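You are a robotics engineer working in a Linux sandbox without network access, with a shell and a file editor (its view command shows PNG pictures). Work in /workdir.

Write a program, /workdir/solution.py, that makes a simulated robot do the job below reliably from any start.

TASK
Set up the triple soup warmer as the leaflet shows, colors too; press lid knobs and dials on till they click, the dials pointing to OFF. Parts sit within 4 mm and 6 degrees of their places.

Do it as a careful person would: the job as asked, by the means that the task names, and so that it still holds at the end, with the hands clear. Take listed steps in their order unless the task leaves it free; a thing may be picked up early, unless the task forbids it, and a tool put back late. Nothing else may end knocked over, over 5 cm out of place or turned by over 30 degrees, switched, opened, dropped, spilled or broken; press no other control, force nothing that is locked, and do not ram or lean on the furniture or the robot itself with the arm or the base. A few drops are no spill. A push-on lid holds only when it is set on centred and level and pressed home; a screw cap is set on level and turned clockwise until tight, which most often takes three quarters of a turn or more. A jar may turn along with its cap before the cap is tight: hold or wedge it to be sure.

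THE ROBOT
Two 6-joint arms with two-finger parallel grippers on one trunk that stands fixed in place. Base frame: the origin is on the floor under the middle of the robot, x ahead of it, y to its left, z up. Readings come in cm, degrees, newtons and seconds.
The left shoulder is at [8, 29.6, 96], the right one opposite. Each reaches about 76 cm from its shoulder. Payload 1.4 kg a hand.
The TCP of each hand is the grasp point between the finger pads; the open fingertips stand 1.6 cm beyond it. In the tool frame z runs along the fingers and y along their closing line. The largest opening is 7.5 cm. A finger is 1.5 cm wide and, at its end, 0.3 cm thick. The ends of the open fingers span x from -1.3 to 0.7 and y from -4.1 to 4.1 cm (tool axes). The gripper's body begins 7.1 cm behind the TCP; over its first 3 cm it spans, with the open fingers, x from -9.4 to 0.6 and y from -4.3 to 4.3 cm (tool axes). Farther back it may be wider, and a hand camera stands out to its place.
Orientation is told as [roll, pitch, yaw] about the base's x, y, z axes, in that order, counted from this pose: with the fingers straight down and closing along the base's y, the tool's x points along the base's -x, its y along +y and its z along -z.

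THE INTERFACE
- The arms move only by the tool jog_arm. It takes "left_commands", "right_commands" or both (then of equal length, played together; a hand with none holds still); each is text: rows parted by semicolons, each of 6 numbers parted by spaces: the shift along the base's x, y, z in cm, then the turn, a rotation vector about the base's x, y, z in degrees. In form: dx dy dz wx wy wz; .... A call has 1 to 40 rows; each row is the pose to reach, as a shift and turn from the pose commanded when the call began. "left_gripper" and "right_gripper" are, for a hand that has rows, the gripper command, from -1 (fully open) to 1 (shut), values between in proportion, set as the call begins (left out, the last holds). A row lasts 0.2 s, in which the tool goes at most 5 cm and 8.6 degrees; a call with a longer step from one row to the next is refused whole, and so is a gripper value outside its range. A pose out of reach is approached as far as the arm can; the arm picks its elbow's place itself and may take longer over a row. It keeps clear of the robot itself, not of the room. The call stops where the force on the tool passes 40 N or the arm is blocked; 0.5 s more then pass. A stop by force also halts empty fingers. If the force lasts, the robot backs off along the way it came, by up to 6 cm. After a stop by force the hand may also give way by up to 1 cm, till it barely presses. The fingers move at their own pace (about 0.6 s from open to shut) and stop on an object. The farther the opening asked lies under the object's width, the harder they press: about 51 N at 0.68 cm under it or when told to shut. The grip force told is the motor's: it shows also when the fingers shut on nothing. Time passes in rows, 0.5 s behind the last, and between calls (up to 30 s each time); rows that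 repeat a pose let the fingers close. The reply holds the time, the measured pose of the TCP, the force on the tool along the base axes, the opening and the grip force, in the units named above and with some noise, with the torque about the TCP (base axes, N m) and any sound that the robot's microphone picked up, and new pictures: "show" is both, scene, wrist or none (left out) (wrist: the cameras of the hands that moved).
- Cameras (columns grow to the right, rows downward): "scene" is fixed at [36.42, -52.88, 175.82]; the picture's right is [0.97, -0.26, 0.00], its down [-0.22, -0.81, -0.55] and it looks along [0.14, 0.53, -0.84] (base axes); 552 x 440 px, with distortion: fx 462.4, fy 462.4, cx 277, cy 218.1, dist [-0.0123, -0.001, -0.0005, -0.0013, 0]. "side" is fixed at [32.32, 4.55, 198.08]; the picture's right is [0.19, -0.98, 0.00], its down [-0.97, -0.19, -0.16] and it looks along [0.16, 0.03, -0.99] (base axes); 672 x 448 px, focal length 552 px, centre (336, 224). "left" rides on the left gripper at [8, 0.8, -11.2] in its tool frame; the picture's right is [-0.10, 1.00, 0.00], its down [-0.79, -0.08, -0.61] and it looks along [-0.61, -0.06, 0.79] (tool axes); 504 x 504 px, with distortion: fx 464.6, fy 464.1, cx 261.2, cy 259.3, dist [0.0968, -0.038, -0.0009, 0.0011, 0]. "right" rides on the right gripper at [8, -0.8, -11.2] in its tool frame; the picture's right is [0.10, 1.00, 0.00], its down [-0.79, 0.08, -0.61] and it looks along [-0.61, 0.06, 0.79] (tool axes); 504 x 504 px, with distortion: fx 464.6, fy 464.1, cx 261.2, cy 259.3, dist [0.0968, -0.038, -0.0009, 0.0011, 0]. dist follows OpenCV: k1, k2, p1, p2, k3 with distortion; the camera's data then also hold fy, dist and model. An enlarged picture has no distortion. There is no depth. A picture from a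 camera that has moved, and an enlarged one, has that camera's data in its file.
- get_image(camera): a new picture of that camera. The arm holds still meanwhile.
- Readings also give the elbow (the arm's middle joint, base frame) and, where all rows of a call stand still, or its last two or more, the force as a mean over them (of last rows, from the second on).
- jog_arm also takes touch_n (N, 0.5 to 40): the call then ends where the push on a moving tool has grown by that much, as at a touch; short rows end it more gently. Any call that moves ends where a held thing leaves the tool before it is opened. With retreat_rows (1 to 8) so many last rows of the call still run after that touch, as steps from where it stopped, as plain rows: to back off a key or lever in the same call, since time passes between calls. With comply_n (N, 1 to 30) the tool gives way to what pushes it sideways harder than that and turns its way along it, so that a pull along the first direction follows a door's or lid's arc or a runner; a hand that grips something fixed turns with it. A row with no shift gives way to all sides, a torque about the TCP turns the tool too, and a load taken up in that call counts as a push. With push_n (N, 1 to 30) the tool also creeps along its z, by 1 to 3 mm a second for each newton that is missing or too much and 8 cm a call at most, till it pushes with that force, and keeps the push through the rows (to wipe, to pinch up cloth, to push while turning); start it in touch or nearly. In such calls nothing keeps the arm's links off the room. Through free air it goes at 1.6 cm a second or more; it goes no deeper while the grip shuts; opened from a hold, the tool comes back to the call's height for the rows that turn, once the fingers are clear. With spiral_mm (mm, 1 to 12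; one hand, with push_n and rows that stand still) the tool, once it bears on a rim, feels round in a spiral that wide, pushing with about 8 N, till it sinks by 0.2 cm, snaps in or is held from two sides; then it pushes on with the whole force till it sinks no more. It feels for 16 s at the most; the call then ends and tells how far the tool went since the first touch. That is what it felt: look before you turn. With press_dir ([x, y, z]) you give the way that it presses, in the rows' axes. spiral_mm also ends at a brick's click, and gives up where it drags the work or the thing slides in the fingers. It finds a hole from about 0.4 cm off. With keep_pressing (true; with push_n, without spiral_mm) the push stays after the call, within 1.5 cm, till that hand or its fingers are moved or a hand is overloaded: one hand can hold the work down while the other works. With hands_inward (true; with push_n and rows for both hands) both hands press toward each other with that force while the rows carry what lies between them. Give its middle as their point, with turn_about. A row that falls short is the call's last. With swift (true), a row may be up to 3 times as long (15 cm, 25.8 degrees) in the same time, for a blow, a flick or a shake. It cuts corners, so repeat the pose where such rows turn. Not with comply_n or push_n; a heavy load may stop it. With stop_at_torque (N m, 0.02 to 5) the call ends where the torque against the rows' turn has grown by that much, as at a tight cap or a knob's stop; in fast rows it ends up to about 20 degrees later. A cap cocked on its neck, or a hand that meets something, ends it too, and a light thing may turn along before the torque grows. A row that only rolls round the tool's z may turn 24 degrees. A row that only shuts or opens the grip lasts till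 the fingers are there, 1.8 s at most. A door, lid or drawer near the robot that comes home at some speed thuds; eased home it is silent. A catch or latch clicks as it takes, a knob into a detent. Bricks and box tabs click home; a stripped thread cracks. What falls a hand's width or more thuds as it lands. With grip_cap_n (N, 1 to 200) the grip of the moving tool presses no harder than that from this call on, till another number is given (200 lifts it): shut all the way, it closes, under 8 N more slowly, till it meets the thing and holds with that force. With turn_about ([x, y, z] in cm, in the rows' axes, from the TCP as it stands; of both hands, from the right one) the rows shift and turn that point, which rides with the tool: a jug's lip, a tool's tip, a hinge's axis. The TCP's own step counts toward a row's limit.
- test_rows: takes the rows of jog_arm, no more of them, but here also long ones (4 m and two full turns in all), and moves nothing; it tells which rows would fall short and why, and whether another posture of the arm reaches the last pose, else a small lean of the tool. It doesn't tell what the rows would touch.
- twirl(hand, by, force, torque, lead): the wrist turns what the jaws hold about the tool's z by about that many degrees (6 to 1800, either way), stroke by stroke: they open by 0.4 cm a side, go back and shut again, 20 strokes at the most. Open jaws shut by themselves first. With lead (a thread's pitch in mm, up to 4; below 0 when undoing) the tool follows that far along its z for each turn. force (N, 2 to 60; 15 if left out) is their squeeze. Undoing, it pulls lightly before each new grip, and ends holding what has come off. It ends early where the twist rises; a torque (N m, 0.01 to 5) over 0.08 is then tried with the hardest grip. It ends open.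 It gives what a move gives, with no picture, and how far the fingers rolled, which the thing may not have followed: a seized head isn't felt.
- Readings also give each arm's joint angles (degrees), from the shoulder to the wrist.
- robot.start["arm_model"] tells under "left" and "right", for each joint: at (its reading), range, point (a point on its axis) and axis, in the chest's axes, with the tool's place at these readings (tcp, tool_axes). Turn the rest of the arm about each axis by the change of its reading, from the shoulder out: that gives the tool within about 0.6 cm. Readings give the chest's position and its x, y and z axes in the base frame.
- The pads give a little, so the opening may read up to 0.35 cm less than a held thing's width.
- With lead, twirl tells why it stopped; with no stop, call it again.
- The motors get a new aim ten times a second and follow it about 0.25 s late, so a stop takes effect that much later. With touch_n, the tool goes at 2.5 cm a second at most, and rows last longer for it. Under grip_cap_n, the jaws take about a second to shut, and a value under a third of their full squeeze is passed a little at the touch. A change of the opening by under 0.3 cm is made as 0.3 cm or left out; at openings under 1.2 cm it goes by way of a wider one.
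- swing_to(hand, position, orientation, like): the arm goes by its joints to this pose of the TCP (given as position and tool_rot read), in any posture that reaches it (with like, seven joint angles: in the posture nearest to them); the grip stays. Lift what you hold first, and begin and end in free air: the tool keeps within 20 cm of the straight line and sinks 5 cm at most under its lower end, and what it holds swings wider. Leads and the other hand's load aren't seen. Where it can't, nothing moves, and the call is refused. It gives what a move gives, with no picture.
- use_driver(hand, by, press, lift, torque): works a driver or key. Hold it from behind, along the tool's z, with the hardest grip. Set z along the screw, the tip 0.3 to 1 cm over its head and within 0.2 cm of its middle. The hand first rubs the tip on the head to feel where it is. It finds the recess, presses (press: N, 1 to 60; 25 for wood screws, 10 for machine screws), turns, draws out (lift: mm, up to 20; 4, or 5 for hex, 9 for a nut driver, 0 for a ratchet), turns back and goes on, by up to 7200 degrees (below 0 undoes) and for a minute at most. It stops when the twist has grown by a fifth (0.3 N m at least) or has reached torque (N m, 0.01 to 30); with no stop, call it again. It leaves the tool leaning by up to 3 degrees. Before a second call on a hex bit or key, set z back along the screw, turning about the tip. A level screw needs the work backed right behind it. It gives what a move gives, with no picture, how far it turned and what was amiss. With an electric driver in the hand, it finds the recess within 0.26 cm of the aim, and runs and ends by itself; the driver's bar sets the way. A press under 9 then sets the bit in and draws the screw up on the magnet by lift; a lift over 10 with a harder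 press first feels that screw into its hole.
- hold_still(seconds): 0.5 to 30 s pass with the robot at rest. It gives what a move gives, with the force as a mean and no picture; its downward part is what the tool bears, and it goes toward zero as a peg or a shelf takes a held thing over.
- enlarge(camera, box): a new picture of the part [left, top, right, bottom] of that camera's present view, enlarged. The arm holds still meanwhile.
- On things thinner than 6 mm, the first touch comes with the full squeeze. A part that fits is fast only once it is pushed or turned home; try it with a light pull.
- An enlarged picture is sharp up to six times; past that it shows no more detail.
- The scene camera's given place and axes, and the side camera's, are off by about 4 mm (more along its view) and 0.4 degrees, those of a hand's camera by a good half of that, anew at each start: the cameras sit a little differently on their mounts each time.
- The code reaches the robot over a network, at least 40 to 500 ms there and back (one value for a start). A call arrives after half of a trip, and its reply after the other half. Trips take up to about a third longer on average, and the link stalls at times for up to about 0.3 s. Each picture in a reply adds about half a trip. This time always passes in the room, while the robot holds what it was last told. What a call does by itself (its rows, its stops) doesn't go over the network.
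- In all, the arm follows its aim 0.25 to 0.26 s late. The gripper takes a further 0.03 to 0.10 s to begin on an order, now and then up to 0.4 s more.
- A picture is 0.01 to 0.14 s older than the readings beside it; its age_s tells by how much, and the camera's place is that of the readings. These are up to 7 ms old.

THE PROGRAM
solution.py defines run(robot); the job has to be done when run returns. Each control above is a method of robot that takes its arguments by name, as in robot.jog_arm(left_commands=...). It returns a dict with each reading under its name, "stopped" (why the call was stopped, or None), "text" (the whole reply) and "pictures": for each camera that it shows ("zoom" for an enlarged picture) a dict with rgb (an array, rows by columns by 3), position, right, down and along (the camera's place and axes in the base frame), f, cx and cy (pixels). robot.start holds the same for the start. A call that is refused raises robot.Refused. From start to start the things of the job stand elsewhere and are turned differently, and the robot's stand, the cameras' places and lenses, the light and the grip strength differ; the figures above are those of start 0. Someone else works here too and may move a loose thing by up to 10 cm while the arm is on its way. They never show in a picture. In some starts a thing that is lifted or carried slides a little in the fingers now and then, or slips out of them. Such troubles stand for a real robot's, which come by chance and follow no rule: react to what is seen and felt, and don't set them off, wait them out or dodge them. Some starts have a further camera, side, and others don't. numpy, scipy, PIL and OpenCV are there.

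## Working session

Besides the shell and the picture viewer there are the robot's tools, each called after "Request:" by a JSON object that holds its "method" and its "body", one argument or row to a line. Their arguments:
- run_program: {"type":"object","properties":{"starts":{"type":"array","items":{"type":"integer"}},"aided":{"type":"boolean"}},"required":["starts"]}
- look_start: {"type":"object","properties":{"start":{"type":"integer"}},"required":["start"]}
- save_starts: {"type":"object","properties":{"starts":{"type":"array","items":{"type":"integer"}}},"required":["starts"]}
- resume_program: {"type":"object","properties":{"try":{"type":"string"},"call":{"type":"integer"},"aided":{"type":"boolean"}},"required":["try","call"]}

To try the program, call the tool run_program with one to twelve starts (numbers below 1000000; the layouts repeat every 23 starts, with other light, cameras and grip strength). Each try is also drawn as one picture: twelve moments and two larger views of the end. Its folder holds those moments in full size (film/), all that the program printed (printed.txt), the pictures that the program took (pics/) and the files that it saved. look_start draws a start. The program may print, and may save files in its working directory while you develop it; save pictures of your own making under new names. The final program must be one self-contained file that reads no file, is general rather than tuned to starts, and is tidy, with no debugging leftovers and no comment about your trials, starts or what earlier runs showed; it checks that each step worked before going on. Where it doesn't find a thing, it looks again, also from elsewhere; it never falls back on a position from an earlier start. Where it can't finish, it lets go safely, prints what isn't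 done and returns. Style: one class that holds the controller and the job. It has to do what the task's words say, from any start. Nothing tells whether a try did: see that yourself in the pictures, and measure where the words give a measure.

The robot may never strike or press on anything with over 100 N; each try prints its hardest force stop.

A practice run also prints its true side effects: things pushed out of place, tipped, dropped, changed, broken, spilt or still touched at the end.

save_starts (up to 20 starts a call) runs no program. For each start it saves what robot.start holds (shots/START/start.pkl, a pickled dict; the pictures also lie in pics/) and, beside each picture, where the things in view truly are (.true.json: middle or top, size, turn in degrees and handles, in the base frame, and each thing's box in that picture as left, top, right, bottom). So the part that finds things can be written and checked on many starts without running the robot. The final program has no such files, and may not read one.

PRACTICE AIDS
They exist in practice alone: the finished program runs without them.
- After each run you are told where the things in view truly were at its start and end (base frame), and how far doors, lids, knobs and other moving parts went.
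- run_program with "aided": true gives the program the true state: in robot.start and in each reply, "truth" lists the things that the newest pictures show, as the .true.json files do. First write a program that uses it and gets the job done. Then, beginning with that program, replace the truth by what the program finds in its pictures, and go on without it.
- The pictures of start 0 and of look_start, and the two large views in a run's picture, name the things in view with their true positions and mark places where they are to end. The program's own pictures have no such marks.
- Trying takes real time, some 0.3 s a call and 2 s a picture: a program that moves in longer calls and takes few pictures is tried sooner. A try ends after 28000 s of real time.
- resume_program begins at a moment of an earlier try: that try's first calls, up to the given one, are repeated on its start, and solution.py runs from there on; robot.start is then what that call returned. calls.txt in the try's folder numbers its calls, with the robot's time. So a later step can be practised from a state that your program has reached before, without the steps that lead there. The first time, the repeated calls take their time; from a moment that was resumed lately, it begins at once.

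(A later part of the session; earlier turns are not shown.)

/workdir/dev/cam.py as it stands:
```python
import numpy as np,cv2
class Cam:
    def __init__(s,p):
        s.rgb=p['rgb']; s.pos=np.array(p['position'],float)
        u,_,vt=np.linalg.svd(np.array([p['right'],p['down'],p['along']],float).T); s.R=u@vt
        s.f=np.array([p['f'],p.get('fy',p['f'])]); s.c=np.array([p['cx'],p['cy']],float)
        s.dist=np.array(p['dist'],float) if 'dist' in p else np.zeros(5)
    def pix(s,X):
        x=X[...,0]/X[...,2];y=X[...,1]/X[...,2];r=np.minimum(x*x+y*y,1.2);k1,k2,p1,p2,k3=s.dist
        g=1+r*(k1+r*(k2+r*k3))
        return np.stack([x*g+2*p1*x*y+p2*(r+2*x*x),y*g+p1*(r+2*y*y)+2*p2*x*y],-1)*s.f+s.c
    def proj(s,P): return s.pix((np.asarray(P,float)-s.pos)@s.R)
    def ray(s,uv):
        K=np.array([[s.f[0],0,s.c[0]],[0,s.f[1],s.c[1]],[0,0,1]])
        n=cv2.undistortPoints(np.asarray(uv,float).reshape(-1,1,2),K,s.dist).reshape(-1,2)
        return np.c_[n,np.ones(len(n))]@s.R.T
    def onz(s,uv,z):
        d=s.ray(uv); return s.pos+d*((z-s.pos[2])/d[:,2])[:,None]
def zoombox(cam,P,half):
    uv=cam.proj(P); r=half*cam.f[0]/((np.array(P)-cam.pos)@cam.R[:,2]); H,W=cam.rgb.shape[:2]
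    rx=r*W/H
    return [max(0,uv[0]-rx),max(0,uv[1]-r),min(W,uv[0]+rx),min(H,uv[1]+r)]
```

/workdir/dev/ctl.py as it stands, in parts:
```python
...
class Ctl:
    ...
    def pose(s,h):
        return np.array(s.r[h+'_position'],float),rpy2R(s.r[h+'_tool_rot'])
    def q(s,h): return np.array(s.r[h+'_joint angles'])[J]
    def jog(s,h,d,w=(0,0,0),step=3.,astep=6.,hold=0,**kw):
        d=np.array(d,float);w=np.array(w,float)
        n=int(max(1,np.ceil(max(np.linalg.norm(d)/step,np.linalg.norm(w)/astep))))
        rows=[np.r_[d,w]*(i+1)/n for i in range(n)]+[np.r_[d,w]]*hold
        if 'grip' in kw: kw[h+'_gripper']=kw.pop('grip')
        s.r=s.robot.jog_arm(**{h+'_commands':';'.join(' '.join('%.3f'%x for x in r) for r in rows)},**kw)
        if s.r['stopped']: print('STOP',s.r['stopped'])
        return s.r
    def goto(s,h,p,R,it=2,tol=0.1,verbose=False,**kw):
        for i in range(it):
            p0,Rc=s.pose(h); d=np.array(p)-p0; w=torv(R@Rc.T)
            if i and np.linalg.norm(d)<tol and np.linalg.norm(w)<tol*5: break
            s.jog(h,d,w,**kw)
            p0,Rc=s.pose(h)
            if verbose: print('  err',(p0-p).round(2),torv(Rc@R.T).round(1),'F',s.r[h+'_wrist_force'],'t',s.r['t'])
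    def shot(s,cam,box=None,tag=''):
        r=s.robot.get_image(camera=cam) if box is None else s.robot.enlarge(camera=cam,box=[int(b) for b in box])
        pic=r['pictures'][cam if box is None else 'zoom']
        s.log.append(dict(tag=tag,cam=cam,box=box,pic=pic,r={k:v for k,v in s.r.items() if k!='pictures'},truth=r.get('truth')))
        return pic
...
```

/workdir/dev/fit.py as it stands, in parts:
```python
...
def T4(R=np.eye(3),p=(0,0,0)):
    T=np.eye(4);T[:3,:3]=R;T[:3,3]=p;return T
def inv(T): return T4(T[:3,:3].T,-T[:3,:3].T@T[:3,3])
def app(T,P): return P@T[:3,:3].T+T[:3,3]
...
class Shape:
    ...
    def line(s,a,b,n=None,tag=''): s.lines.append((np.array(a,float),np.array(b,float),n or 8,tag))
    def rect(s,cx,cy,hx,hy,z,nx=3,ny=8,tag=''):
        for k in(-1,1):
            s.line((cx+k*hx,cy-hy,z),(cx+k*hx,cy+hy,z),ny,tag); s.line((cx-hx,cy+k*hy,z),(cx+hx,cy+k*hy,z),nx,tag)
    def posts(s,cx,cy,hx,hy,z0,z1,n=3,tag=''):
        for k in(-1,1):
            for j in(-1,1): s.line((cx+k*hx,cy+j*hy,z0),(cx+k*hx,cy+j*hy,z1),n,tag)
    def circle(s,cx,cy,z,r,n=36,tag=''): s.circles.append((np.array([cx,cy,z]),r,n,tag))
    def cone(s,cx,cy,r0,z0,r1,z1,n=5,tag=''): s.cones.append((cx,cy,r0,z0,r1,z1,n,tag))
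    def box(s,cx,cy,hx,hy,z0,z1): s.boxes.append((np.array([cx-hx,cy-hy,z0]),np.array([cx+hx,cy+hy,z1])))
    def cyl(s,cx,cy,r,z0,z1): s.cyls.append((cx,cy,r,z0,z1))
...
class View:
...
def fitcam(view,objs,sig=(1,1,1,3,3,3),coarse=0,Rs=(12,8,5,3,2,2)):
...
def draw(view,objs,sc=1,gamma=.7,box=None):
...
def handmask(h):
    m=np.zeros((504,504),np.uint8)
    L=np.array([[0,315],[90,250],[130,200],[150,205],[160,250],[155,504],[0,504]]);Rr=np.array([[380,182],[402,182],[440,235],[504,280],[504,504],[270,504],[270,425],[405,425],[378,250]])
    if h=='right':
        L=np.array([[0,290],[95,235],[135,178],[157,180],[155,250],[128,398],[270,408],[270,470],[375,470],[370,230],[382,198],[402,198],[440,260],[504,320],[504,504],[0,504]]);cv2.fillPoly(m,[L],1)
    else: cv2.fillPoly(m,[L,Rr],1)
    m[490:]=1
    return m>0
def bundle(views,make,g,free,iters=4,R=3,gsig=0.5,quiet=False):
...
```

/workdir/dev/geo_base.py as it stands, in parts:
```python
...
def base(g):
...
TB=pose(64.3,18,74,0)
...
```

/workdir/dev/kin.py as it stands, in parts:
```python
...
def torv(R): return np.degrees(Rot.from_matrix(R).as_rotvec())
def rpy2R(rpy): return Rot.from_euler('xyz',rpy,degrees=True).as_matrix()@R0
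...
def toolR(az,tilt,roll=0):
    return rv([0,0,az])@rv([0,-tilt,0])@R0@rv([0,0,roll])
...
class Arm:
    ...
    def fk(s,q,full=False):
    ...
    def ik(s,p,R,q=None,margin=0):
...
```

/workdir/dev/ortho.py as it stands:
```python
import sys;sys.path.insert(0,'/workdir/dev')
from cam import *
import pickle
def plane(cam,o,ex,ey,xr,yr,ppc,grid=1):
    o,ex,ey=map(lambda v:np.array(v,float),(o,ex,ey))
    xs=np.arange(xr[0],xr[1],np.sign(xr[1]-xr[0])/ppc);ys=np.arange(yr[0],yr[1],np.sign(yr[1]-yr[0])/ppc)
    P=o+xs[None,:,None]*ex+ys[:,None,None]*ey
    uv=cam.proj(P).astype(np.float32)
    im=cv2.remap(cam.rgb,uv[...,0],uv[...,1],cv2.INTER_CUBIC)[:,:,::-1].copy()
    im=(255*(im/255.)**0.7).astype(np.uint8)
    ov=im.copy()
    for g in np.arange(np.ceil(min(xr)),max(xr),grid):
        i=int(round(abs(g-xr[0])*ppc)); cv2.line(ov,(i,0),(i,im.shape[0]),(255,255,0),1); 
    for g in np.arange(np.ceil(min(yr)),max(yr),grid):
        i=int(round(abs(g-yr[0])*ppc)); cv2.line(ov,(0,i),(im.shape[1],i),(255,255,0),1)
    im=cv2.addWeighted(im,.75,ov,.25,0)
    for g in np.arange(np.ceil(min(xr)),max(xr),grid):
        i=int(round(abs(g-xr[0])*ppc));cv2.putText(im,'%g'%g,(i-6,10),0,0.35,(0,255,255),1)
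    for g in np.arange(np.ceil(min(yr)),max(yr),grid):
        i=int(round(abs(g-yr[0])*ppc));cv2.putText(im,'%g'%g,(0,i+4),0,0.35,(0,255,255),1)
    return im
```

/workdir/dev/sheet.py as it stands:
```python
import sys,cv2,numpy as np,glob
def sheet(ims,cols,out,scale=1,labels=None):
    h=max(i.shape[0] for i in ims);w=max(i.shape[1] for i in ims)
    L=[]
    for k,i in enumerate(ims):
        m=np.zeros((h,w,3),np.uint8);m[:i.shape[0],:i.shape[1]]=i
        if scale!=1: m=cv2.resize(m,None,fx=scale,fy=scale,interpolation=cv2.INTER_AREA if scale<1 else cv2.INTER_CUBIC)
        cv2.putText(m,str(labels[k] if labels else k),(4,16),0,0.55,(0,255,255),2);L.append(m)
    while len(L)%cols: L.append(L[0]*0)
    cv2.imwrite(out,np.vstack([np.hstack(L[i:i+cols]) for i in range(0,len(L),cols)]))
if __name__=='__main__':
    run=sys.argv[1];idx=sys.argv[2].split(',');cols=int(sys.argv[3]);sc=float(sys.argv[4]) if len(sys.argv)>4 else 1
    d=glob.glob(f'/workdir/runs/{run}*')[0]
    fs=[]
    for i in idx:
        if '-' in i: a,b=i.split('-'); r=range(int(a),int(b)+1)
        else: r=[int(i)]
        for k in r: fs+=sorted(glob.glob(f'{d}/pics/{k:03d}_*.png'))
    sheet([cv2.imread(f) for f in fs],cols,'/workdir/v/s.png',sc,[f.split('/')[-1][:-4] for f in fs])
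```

View /workdir/v/s.png

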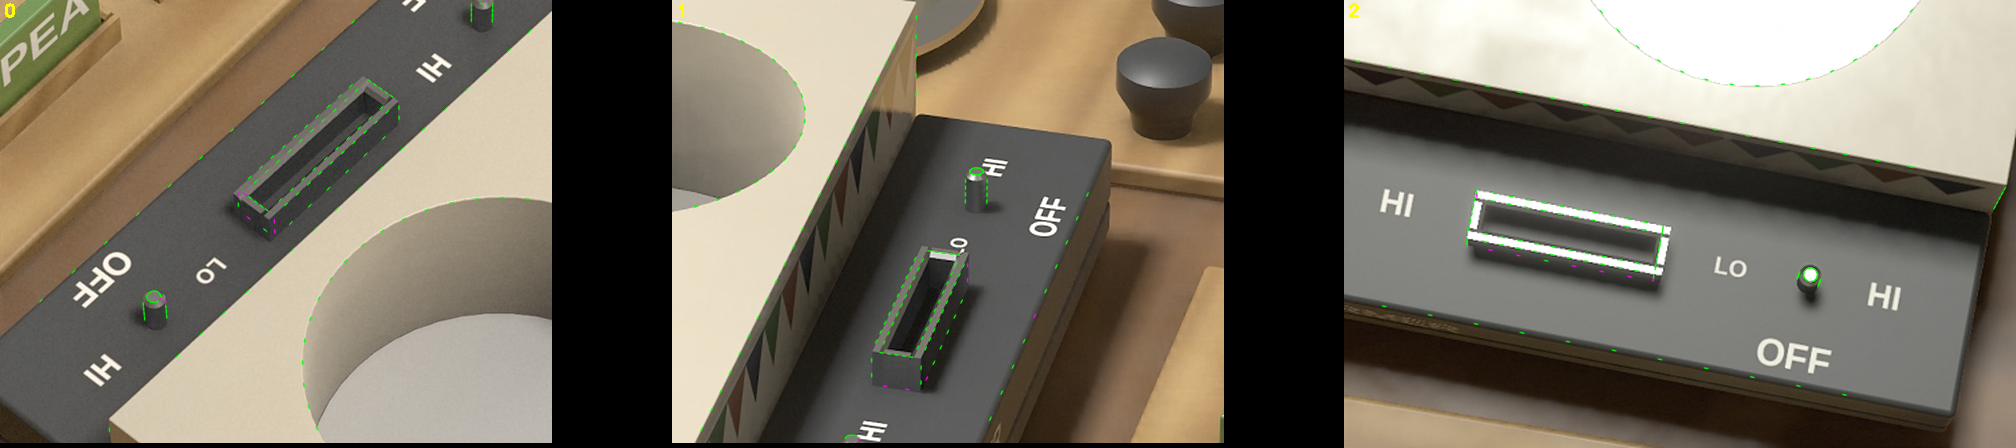

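```bash
cd /workdir; cat > dev/err1.py <<'E'
import sys;sys.path.insert(0,'/workdir/dev')
from geo_base import *
g,_=pickle.load(open('dev/gb.pkl','rb'))
g.update(sy=3.35,soy=2.66,siy=2.42,six=.42)
sh=base(g)
L=pickle.load(open('runs/004_start0/log.pkl','rb'))
ims=[]
np.set_printoptions(precision=2,suppress=True,linewidth=200)
for l in L:
    h=l['cam'];v=View(l['pic'],handmask(h));T0=v.T.copy()
    res=fitcam(v,[(sh,TB)],sig=(1.5,1.5,1.5,4,4,4),coarse=60,Rs=(16,12,8,5,3,2))
    if res is None or res[1]<80: continue
    Tt=T4(rpy2R(l['r'][h+'_tool_rot']),l['r'][h+'_position']);D=v.T@inv(T0);Tr=D@Tt
    print(h,l['tag'],'inl %.2f %d'%res[:2],'dTCP',Tr[:3,3]-Tt[:3,3],'rot',torv(D[:3,:3]),'tool',torv(Tt[:3,:3].T@Tr[:3,:3]),np.array(l['r'][h+'_joint angles'])[J].round(0))
    ims.append(draw(v,[(sh,TB)]))
sheet(ims[:8],4,'v/s.png',.9)
E
time python3 dev/err1.py
```

```text
left (48, 18, 102) -15 0 inl 0.69 439 dTCP [-0.15  0.13 -0.01] rot [0.13 0.03 5.95] tool [-0.28  0.06 -5.94] [14. 24. 67. 87. 90.  8.]
left (50, 30, 92) 0 0 inl 0.68 306 dTCP [-0.15 -0.23  0.11] rot [0.07 0.38 5.57] tool [-0.06  0.39 -5.57] [ 0. 55. 38. 87. 90. -0.]
left (50, 17, 92) -15 5 inl 0.71 427 dTCP [-0.3  -0.06 -0.19] rot [-0.11  0.38  5.95] tool [-0.3   0.35 -5.95] [16. 54. 38. 83. 90.  1.]
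left (50, 4, 92) -30 10 inl 0.77 256 dTCP [-0.29 -0.12 -0.19] rot [-0.04  0.34  6.03] tool [-0.92  0.26 -5.96] [27. 64. 18. 88. 90.  1.]
left (60, 30, 94) 0 25 inl 0.73 202 dTCP [-0.07 -0.2  -0.23] rot [-2.54  0.59  5.19] tool [ 0.13  0.59 -5.78] [-0. 54. 35. 66. 90.  0.]
left (60, 12, 94) -18 30 inl 0.68 224 dTCP [-0.37 -0.06 -0.29] rot [-2.09  0.76  5.33] tool [-0.67  0.07 -5.74] [18. 59. 28. 63. 90.  0.]
left (44, 29, 92) 0 -15 inl 0.71 266 dTCP [-0.07 -0.02 -0.22] rot [ 0.66 -0.15  5.47] tool [-0.14 -0.18 -5.51] [ 6. 50. 47. 88. 89.  2.]
left (42, 10, 90) -20 -10 inl 0.71 150 dTCP [0.23 0.77 0.07] rot [-0.06  0.88  4.41] tool [ 0.98  0.79 -4.31] [26. 54. 47. 88. 88.  7.]
left (38, 29, 86) 0 30 inl 0.71 300 dTCP [-0.15  0.19 -0.06] rot [-2.98  0.37  4.39] tool [ 0.37  0.36 -5.29] [  2.   1. 135.  14.  91.   2.]
left (37, 10, 84) -20 30 inl 0.70 237 dTCP [-0.38  0.26 -0.05] rot [-1.96  1.11  5.05] tool [-0.64  0.38 -5.48] [ 35.  14. 125.  12.  97.  13.]
left (32, 40, 100) 0 0 inl 0.69 182 dTCP [-0.07  0.59  0.06] rot [-1.17  0.49  5.1 ] tool [ 1.17  0.49 -5.1 ] [-18.  10.  88.  81.  90. -18.]
right (40, -13, 82) 20 25 inl 0.91 108 dTCP [-0.16 -0.98 -0.51] rot [-3.3   2.88  0.82] tool [ 1.56  3.85 -1.62] [ 27.  21. 119.  15.  93.   6.]
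right (50, 0, 92) 30 20 inl 0.46 409 dTCP [ 1.1  -0.12  1.59] rot [ 2.82 -7.21  0.75] tool [ 0.84 -7.66 -1.05] [34. 63. 22. 75. 92.  4.]
real	0m41.098s
user	0m35.356s
sys	0m5.386s
```

View /workdir/v/s.png

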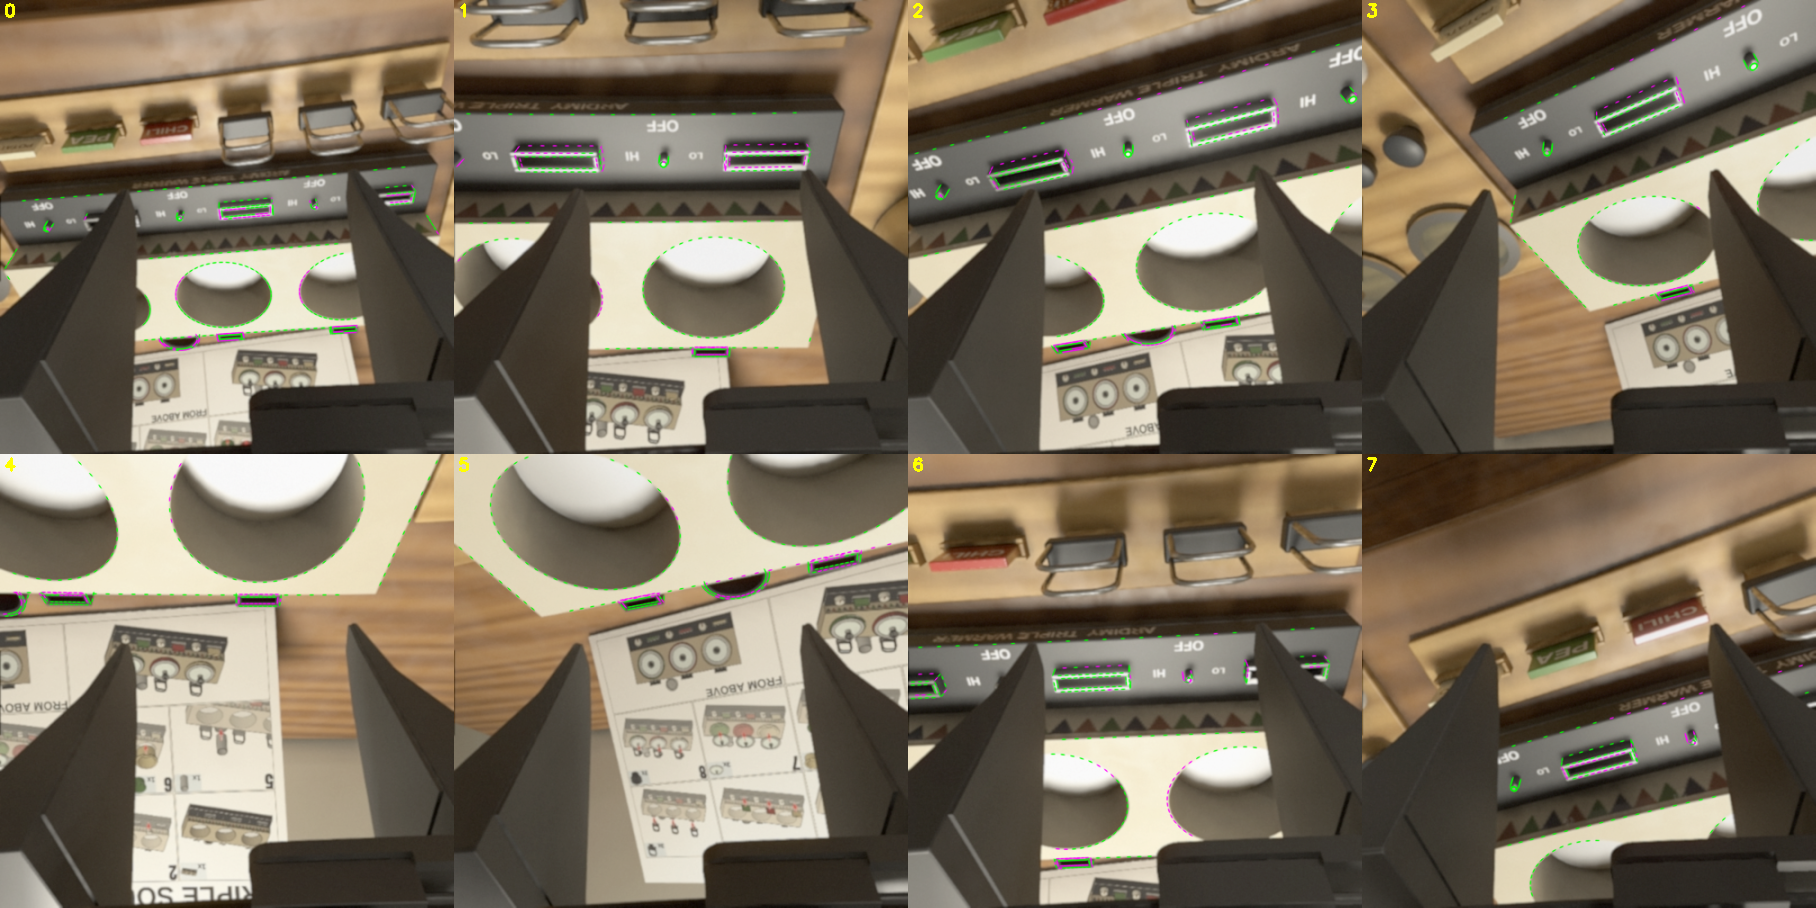

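```bash
cd /workdir; cat > solution.py <<'E'
import sys,os,time
sys.path.insert(0,'/workdir/dev')
from ctl import *
def run(robot):
    np.set_printoptions(precision=2,suppress=True,linewidth=200)
    c=Ctl(robot);h='left';A=c.A[h];out=[]
    t0=time.time()
    for p,az,t in[((50,15,92),-18,25),((68,18,94),-10,60)]:
        c.goto(h,p,toolR(az,t),it=1)
        q0=c.q(h);cum=np.zeros(6);rec=[]
        seq=[.2]*10+[-.2]*16+[.2]*10+[0,0,-1,0,1,0,-2,0,2,0,.1,.1,.1,-.5,-.5,-.1,-.1]
        for d in seq:
            d=d*np.array([1,1,1,2,2,2])
            p0,Ra=A.fk(q0+cum);cum=cum+d;p1,Rb=A.fk(q0+cum)
            c.jog(h,p1-p0,torv(Rb@Ra.T),step=5,astep=8.5)
            pm,Rm=c.pose(h);qi,_=A.ik(pm,Rm,c.q(h))
            rec.append(np.r_[cum,qi-q0,c.q(h)-q0,c.r[h+'_wrist_force']])
        out.append(np.array(rec))
    pickle.dump(out,open('out.pkl','wb'))
    print(time.time()-t0)
    t0=time.time();c.shot(h);print(time.time()-t0)
    t0=time.time();c.shot(h,[100,100,300,300]);print(time.time()-t0)
E
```

```text
(no output)
```

Request:
{"method": "run_program", "body": {
  "starts": [1]
}}

```text
start 1: the program ran to its end; ended at 96 s after 110 calls; force stops 0; side effects: none; picture: runs/006_start1/film.png
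truly, at the start (base frame, cm): warmer base middle [64.3, 18.0, 77.6], turned -90.0 degrees; small cream crock middle [64.7, 48.3, 78.4], turned -90.0 degrees; small crock lid middle [63.7, -13.2, 76.8], turned -90.0 degrees; lid rest middle [44.3, 35.9, 78.9], turned -87.0 degrees; potato soup marker middle [46.1, 0.9, 76.7], turned -87.0 degrees; small red crock middle [50.3, 61.9, 78.4], turned -90.0 degrees; small crock lid middle [49.3, -26.8, 76.8], turned -90.0 degrees; lid rest middle [44.7, 28.9, 78.9], turned -87.0 degrees; chili soup marker middle [45.4, 14.9, 76.7], turned -87.0 degrees; small green crock middle [64.7, 61.9, 78.4], turned -90.0 degrees; small crock lid middle [63.7, -26.8, 76.8], turned -90.0 degrees; lid rest middle [45.0, 21.9, 78.9], turned -87.0 degrees; pea soup marker middle [45.7, 7.9, 76.7], turned -87.0 degrees; steel spoon cup middle [50.3, 48.3, 78.8], turned -90.0 degrees; black lid knob middle [52.0, -9.0, 76.0], turned -90.0 degrees; white heat dial middle [46.0, -9.0, 75.7], turned -65.0 degrees
truly, at the end (base frame, cm): warmer base middle [64.3, 18.0, 77.6], turned -90.0 degrees; small cream crock middle [64.7, 48.3, 78.4], turned -90.0 degrees; small crock lid middle [63.7, -13.2, 76.8], turned -90.0 degrees; lid rest middle [44.3, 35.9, 78.9], turned -87.0 degrees; potato soup marker middle [46.1, 0.9, 76.7], turned -87.0 degrees; small red crock middle [50.3, 61.9, 78.4], turned -90.0 degrees; small crock lid middle [49.3, -26.8, 76.8], turned -90.0 degrees; lid rest middle [44.7, 28.9, 78.9], turned -87.0 degrees; chili soup marker middle [45.4, 14.9, 76.7], turned -87.0 degrees; small green crock middle [64.7, 61.9, 78.4], turned -90.0 degrees; small crock lid middle [63.7, -26.8, 76.8], turned -90.0 degrees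; lid rest middle [45.0, 21.9, 78.9], turned -87.0 degrees; pea soup marker middle [45.7, 7.9, 76.7], turned -87.0 degrees; steel spoon cup middle [50.3, 48.3, 78.8], turned -90.0 degrees; black lid knob middle [52.0, -9.0, 76.0], turned -90.0 degrees; white heat dial middle [46.0, -9.0, 75.7], turned -65.0 degrees
122.23324179649353
1.0915603637695312
0.8762679100036621
```

```bash
cd /workdir; cat > dev/plot.py <<'E'
import numpy as np,cv2
def plot(series,w=420,h=300,title='',dots=True):
    im=np.full((h,w,3),255,np.uint8)
    X=np.concatenate([s[0] for s in series]);Y=np.concatenate([s[1] for s in series])
    x0,x1,y0,y1=X.min(),X.max()+1e-9,Y.min(),Y.max()+1e-9
    f=lambda x,y:np.c_[40+(np.asarray(x)-x0)/(x1-x0)*(w-50),h-20-(np.asarray(y)-y0)/(y1-y0)*(h-40)].astype(int)
    for v in np.linspace(y0,y1,5):
        p=f([x0],[v])[0];cv2.line(im,(40,p[1]),(w,p[1]),(225,)*3);cv2.putText(im,'%.2f'%v,(0,p[1]),0,.35,0)
    for v in np.linspace(x0,x1,5):
        p=f([v],[y0])[0];cv2.line(im,(p[0],0),(p[0],h-20),(225,)*3);cv2.putText(im,'%.2f'%v,(p[0]-15,h-5),0,.35,0)
    for k,s in enumerate(series):
        col=[(200,0,0),(0,0,220),(0,150,0),(0,150,200),(150,0,150),(100,100,100)][k%6];p=f(s[0],s[1])
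        if len(s)<3: cv2.polylines(im,[p],False,col,1,cv2.LINE_AA)
        if dots:
            for q in p: cv2.circle(im,tuple(q),2,col,-1)
    cv2.putText(im,title,(45,12),0,.45,0);return im
E
python3 - <<'E'
import sys;sys.path.insert(0,'dev')
from plot import *;from sheet import sheet;import pickle
o=pickle.load(open('runs/006_start1/out.pkl','rb'))
ims=[]
for r in o:
    n=np.arange(len(r))
    for j in range(6): ims.append(plot([(n,r[:,j]),(n,r[:,6+j]),(n,r[:,12+j])],title=f'j{j}'))
sheet(ims,4,'v/s.png',labels=['']*12)
E
```

```text
(no output)
```

View /workdir/v/s.png

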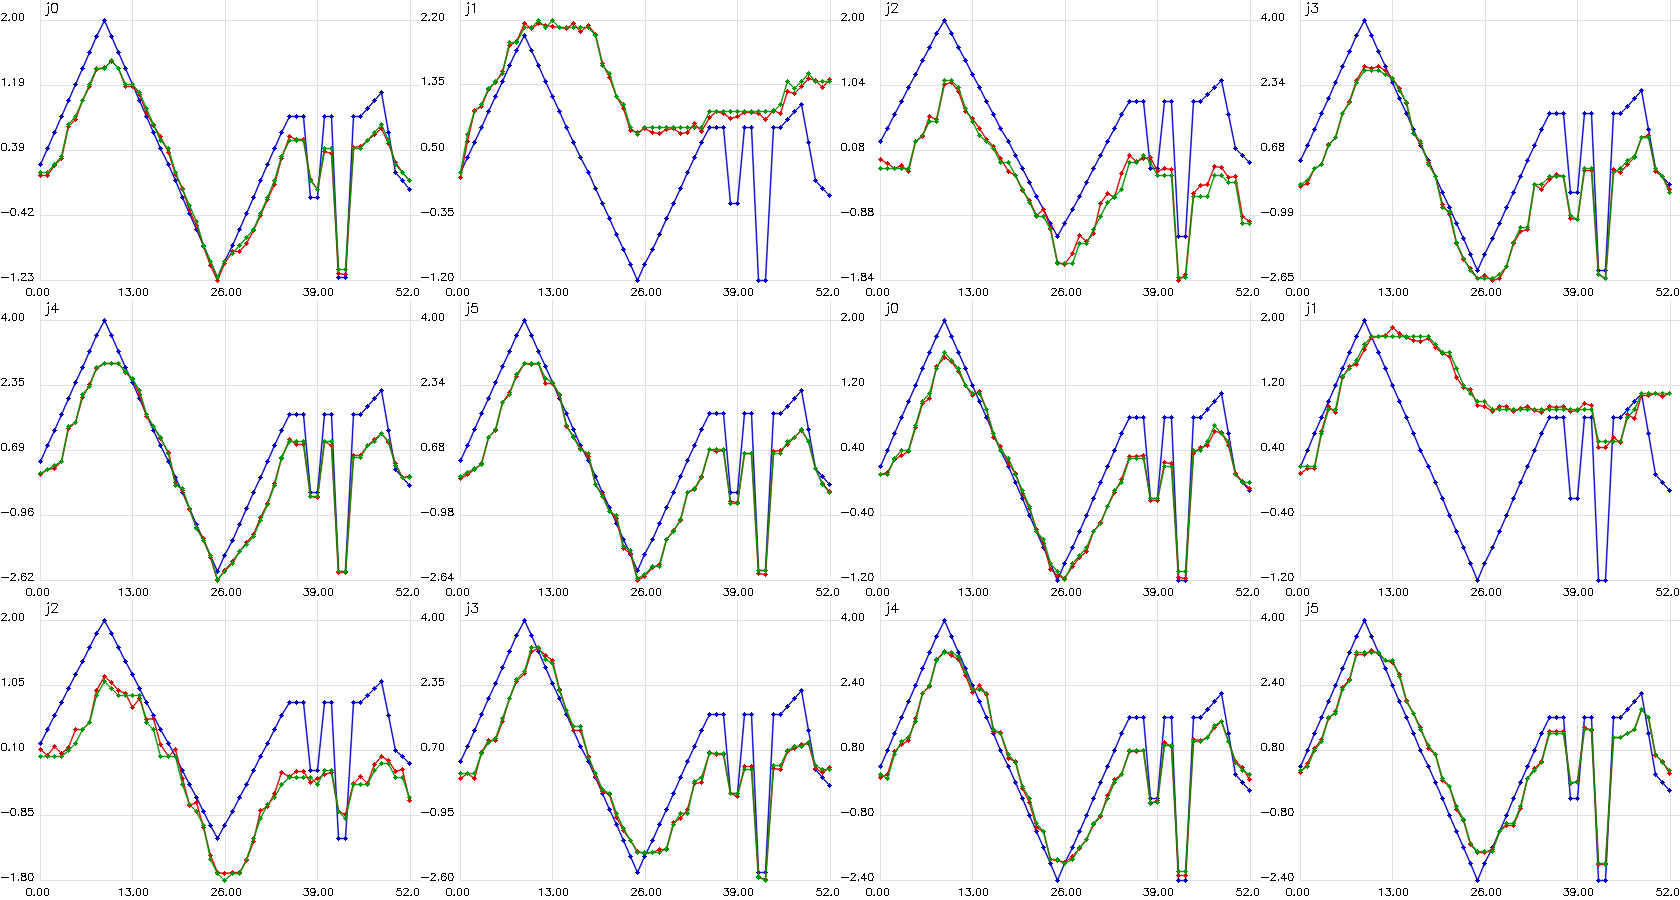

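```bash
cd /workdir
python3 - <<'E'
import sys;sys.path.insert(0,'dev')
from sheet import *
f=lambda r,i:cv2.imread(glob.glob(f'runs/{r}/pics/{i:03d}_*.png')[0])
sheet([f('005_start14',9),f('005_start14',11),f('005_start15',10)],3,'v/s.png')
from ortho import *
import pickle
d=pickle.load(open('shots/18/start.pkl','rb'));c=Cam(d['pictures']['side'])
a=plane(c,(0,0,74.8),(0,1,0),(1,0,0),(80,-40),(76,36),14,2)
cv2.imwrite('v/s1.png',a)
E
```

```text
(no output)
```

View /workdir/v/s.png

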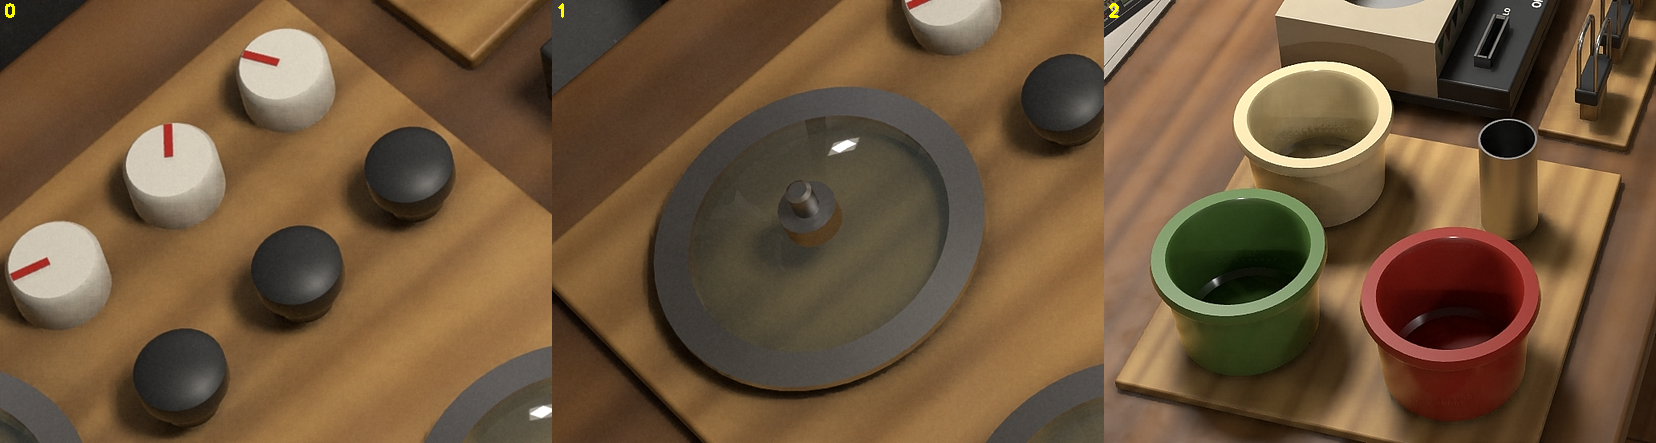

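View /workdir/v/s1.png

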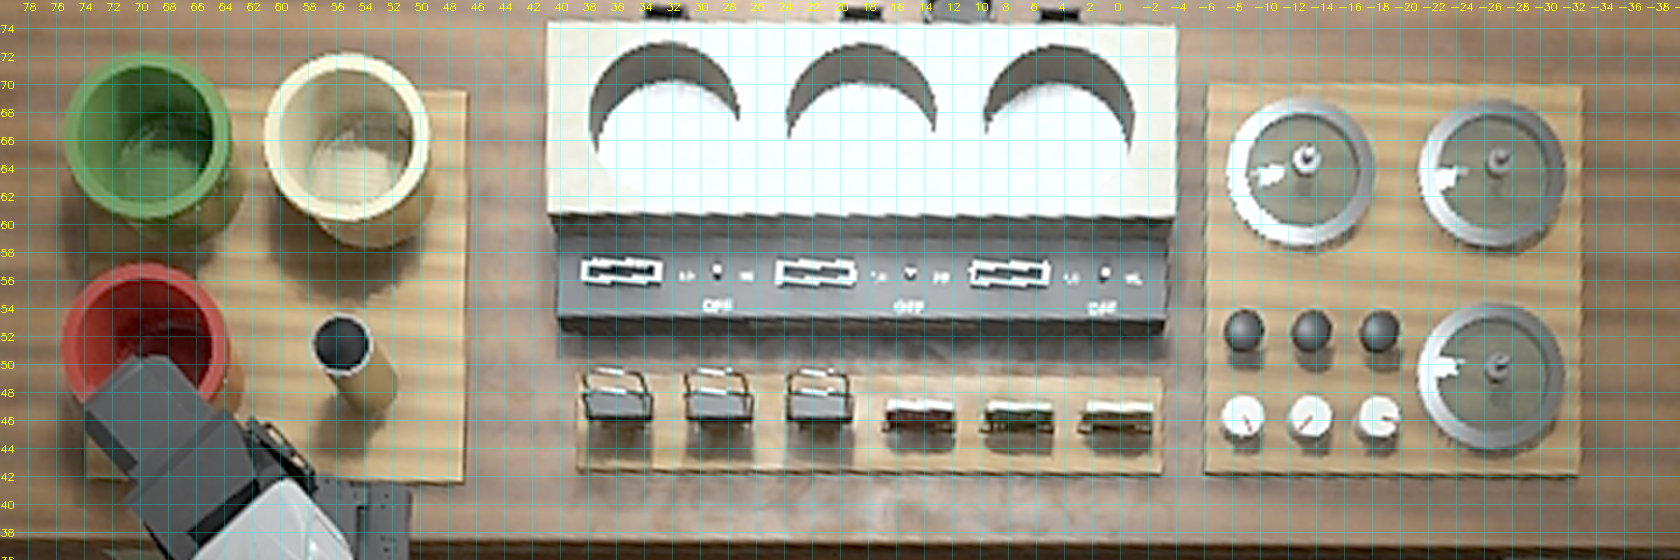

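```bash
cd /workdir; cat > dev/geo_parts.py <<'E'
import sys;sys.path.insert(0,'/workdir/dev')
from geo_base import *
gb,_=pickle.load(open('dev/gb.pkl','rb'));gb.update(sy=3.4,soy=2.66,siy=2.42,six=.42);BASE=base(gb)
def dial(g):
    s=Shape();s.circle(0,0,1.8,g['d_rt'],24);s.cone(0,0,g['d_rb'],0.1,g['d_rm'],1.6,6);s.circle(0,0,0,g['d_rb'],24);s.cyl(0,0,g['d_rb'],0,.3);s.cyl(0,0,g['d_rt'],0,1.8);return s
def knob(g):
    s=Shape();s.circle(0,0,g['k_z3'],g['k_r3'],24);s.cone(0,0,g['k_r2'],g['k_z2'],g['k_r3'],g['k_z3'],4);s.cone(0,0,g['k_r1'],g['k_z1'],g['k_r2'],g['k_z2'],4);s.circle(0,0,0,g['k_r0'],24);s.cone(0,0,g['k_r0'],0,g['k_r1'],g['k_z1'],4)
    s.cyl(0,0,g['k_r0'],0,2.35);s.cyl(0,0,g['k_r2'],g['k_z2'],g['k_z3']);s.cyl(0,0,(g['k_r1']+g['k_r2'])/2,(g['k_z1']+g['k_z2'])/2,g['k_z3']);return s
def lid(g):
    s=Shape();s.circle(0,0,g['l_z'],g['l_r'],48);s.circle(0,0,g['l_z0'],g['l_r'],48);s.circle(0,0,g['l_zi'],g['l_ri'],48);s.cyl(0,0,g['l_r'],g['l_z0'],g['l_z'])
    s.circle(0,0,g['l_hz'],g['l_hr'],20);s.circle(0,0,g['l_hz0'],g['l_hr'],20);s.cone(0,0,g['l_hr'],g['l_hz0'],g['l_hr'],g['l_hz'],4);s.cyl(0,0,g['l_hr'],g['l_hz0'],g['l_hz'])
    s.cone(0,0,g['l_pr'],g['l_hz'],g['l_pr'],3.85,4);s.circle(0,0,4,g['l_pr2'],10);s.cyl(0,0,g['l_pr'],g['l_hz'],3.9);return s
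def crock(g):
    s=Shape();s.circle(0,0,7.2,g['c_r'],48);s.circle(0,0,7.2,g['c_ri'],48);s.circle(0,0,g['c_z'],g['c_r'],48);s.cyl(0,0,g['c_r'],g['c_z'],7.2)
    s.cone(0,0,g['c_r0'],0.5,g['c_r1'],g['c_z'],10);s.circle(0,0,0.1,g['c_rb'],36);s.cyl(0,0,g['c_rb'],0,7.2);return s
def cup(g):
    s=Shape();s.circle(0,0,8,g['u_r'],30);s.circle(0,0,8,g['u_ri'],30);s.cone(0,0,g['u_r0'],0,g['u_r'],8,12);s.circle(0,0,0,g['u_r0'],30);s.cyl(0,0,g['u_r0'],0,8);return s
def marker(g):
    s=Shape();s.rect(0,0,g['m_x'],g['m_y'],g['m_z'],2,10);s.posts(0,0,g['m_x'],g['m_y'],1.2,g['m_z'],6);s.box(0,0,g['m_x'],g['m_y'],0,g['m_z'])
    s.rect(0,0,g['h_x'],g['h_y'],g['h_z'],2,10);s.rect(0,0,g['h_x'],g['h_y'],0,2,10);s.posts(0,0,g['h_x'],g['h_y'],0,g['h_z'],2);s.box(0,0,g['h_x'],g['h_y'],0,g['h_z']);return s
def wire(s,path,rad,eye):
    d=np.gradient(path,axis=0);d/=np.linalg.norm(d,axis=1)[:,None];n=np.cross(d,eye-path);n/=np.linalg.norm(n,axis=1)[:,None]
    for k in(-1,1): s.extra.append((path+k*rad*n,d,''))
def rest(g,eye):
    s=Shape();s.rect(0,0,g['r_x'],g['r_y'],g['r_z1'],3,10);s.rect(0,0,g['r_x'],g['r_y'],g['r_z0'],3,10);s.box(0,0,g['r_x'],g['r_y'],g['r_z0'],g['r_z1']);s.posts(0,0,g['r_x'],g['r_y'],g['r_z0'],g['r_z1'],2)
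    s.posts(0,0,g['t_x'],g['t_y'],0,g['t_z'],5);s.rect(0,0,g['t_x'],g['t_y'],0,3,8);s.box(0,0,g['t_x'],g['t_y'],0,g['t_z'])
    a=np.linspace(0,np.pi/2,6)[1:-1];zt,wy,rc=g['w_z'],g['w_y'],g['w_c']
    half=np.r_[np.c_[np.full(8,wy),np.linspace(g['r_z1']+.3,zt-rc,8)],np.c_[wy-rc+rc*np.cos(a),zt-rc+rc*np.sin(a)],np.c_[np.linspace(wy-rc,.2,3),np.full(3,zt)]]
    yz=np.r_[half,half[::-1]*[-1,1]]
    for k in(-1,1): wire(s,np.c_[np.full(len(yz),k*g['w_x']),yz],g['w_r'],eye)
    return s
def tray(hx,hy):
    s=Shape();s.rect(0,0,hx,hy,.8,int(hx*2)+4,int(hy*2)+4);s.rect(0,0,hx,hy,0,int(hx*2)+4,int(hy*2)+4);s.box(0,0,hx,hy,0,.8);return s
G=dict(d_rt=1.42,d_rm=1.48,d_rb=1.55,k_z3=2.1,k_r3=1.42,k_r2=1.45,k_z2=1.4,k_r1=.95,k_z1=.6,k_r0=.95,l_z=1.0,l_r=5.2,l_z0=.7,l_zi=1.0,l_ri=4.1,l_hz=2.9,l_hr=.9,l_hz0=1.8,l_pr=.35,l_pr2=.25,c_r=5.7,c_ri=4.7,c_z=6.5,c_r0=4.8,c_r1=5.0,c_rb=4.7,u_r=2.05,u_ri=1.9,u_r0=2.05,m_x=.3,m_y=2.3,m_z=3.8,h_x=.6,h_y=2.65,h_z=1.,r_x=.9,r_y=2.4,r_z0=2.4,r_z1=3.2,t_x=.55,t_y=1.55,t_z=2.2,w_z=8.05,w_y=2.1,w_c=1.1,w_x=.6,w_r=.15,A_x=14.,A_y=13.5,S_x=3.5,S_y=21.,dp=4.75,kp=4.75)
def scene(g,truth,eye,key):
    T={}
    for t in truth: T.setdefault(t['name'],[]).append(t)
    def P(t,z=74.8): return pose(t['centre'][0],t['centre'][1],z,t['yaw']+90)
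    def N(T,k): return T@pose(g[key+k+'x'],g[key+k+'y'],0,g[key+k+'a'])
    o=[(BASE,P(T['warmer base'][0],74))]
    S=N(P(T['chili soup marker'][0])@pose(0,3.5,0,0),'S');m=marker(g)
    o+=[(tray(g['S_x'],g['S_y']),S@pose(0,0,-.8,0))]+[(m,S@pose(0,-3.5-7*i,0,0)) for i in range(3)]+[(rest(g,app(inv(S@pose(0,3.5+7*i,0,0)),eye)),S@pose(0,3.5+7*i,0,0)) for i in range(3)]
    C=N(P(T['steel spoon cup'][0])@pose(7.2,6.8,0,0),'C');c=crock(g)
    o+=[(tray(g['A_x'],g['A_y']),C@pose(0,0,-.8,0)),(cup(g),C@pose(-7.2,-6.8,0,0))]+[(c,C@pose(x,y,0,0)) for x,y in((7.2,6.8),(-7.2,6.8),(7.2,-6.8))]
    A=N(P(T['black lid knob'][0])@pose(4.5,-11,0,0),'A');l=lid(g);d=dial(g);k=knob(g)
    o+=[(tray(g['A_x'],g['A_y']),A@pose(0,0,-.8,0))]+[(l,A@pose(x,y,0,0)) for x,y in((7.2,6.8),(-7.2,-6.8),(7.2,-6.8))]+[(d,A@pose(-10.5,11-i*g['dp'],0,0)) for i in range(3)]+[(k,A@pose(-4.5,11-i*g['kp'],0,0)) for i in range(3)]
    return o
if __name__=='__main__':
    import json,glob
    g=dict(G);V=[];TR={};_,Ts=pickle.load(open('dev/gb.pkl','rb'));n=0
    for s in(0,14,15):
        TR[s]=list({(t['name'],tuple(t['centre'])):t for f in glob.glob(f'shots/{s}/pics/*.true.json') for t in json.load(open(f))['things']}.values())
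        for k in'SCA':
            for a in'xya': g[f'{s}{k}{a}']=0.
        L=pickle.load(open(f'runs/005_start{s}/log.pkl','rb'))
        for o in(0,11):
            for i in(1,4,5,6,7,8,9):
                v=View(L[o+i]['pic']);v.T0=v.T.copy();v.T=Ts[n].copy();v.grp=v.scene=(s,o);v.sig=(.5,)*6;v.s=s;V.append(v)
            n+=5
    mk=lambda g,v:scene(g,TR[v.s],v.T0[:3,3],str(v.s))
    free=list(g)
    for R in(10,6,4,2.5): bundle(V,mk,g,free,R=R,iters=2,quiet=R>3,gsig=.3)
    pickle.dump((g,[v.T for v in V]),open('dev/gp.pkl','wb'))
    sheet([draw(V[i],mk(g,V[i])) for i in(17,18,20,31,33,30)],3,'v/s.png')
E
time python3 dev/geo_parts.py
```

```text
inl 0.77 d_rt=1.404 d_rm=1.434 d_rb=1.466 k_z3=2.116 k_r3=1.402 k_r2=1.366 k_z2=1.273 k_r1=0.931 k_z1=0.495 k_r0=0.884 l_z=0.977 l_r=5.197 l_z0=0.672 l_zi=1.080 l_ri=4.086 l_hz=2.818 l_hr=0.885 l_hz0=1.831 l_pr=0.348 l_pr2=0.284 c_r=5.606 c_ri=4.671 c_z=6.338 c_r0=4.717 c_r1=5.021 c_rb=4.628 u_r=1.866 u_ri=1.865 u_r0=2.020 m_x=0.357 m_y=2.247 m_z=3.755 h_x=0.500 h_y=2.628 h_z=0.854 r_x=0.840 r_y=2.419 r_z0=2.584 r_z1=3.169 t_x=0.495 t_y=1.520 t_z=2.200 w_z=8.064 w_y=2.067 w_c=1.193 w_x=0.592 w_r=0.078 A_x=13.936 A_y=13.465 S_x=3.520 S_y=20.955 dp=4.779 kp=4.796 0Sx=-0.088 0Sy=0.029 0Sa=-0.236 0Cx=-0.226 0Cy=-0.081 0Ca=-0.428 0Ax=-0.295 0Ay=-0.015 0Aa=-0.145 14Sx=-0.113 14Sy=-0.028 14Sa=0.033 14Cx=-0.263 14Cy=0.004 14Ca=-0.391 14Ax=-0.259 14Ay=-0.044 14Aa=-0.250 15Sx=-0.069 15Sy=0.030 15Sa=-0.049 15Cx=-0.304 15Cy=-0.003 15Ca=-0.416 15Ax=-0.305 15Ay=-0.026 15Aa=-0.082
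real	2m28.256s
user	2m59.858s
sys	0m2.897s
```

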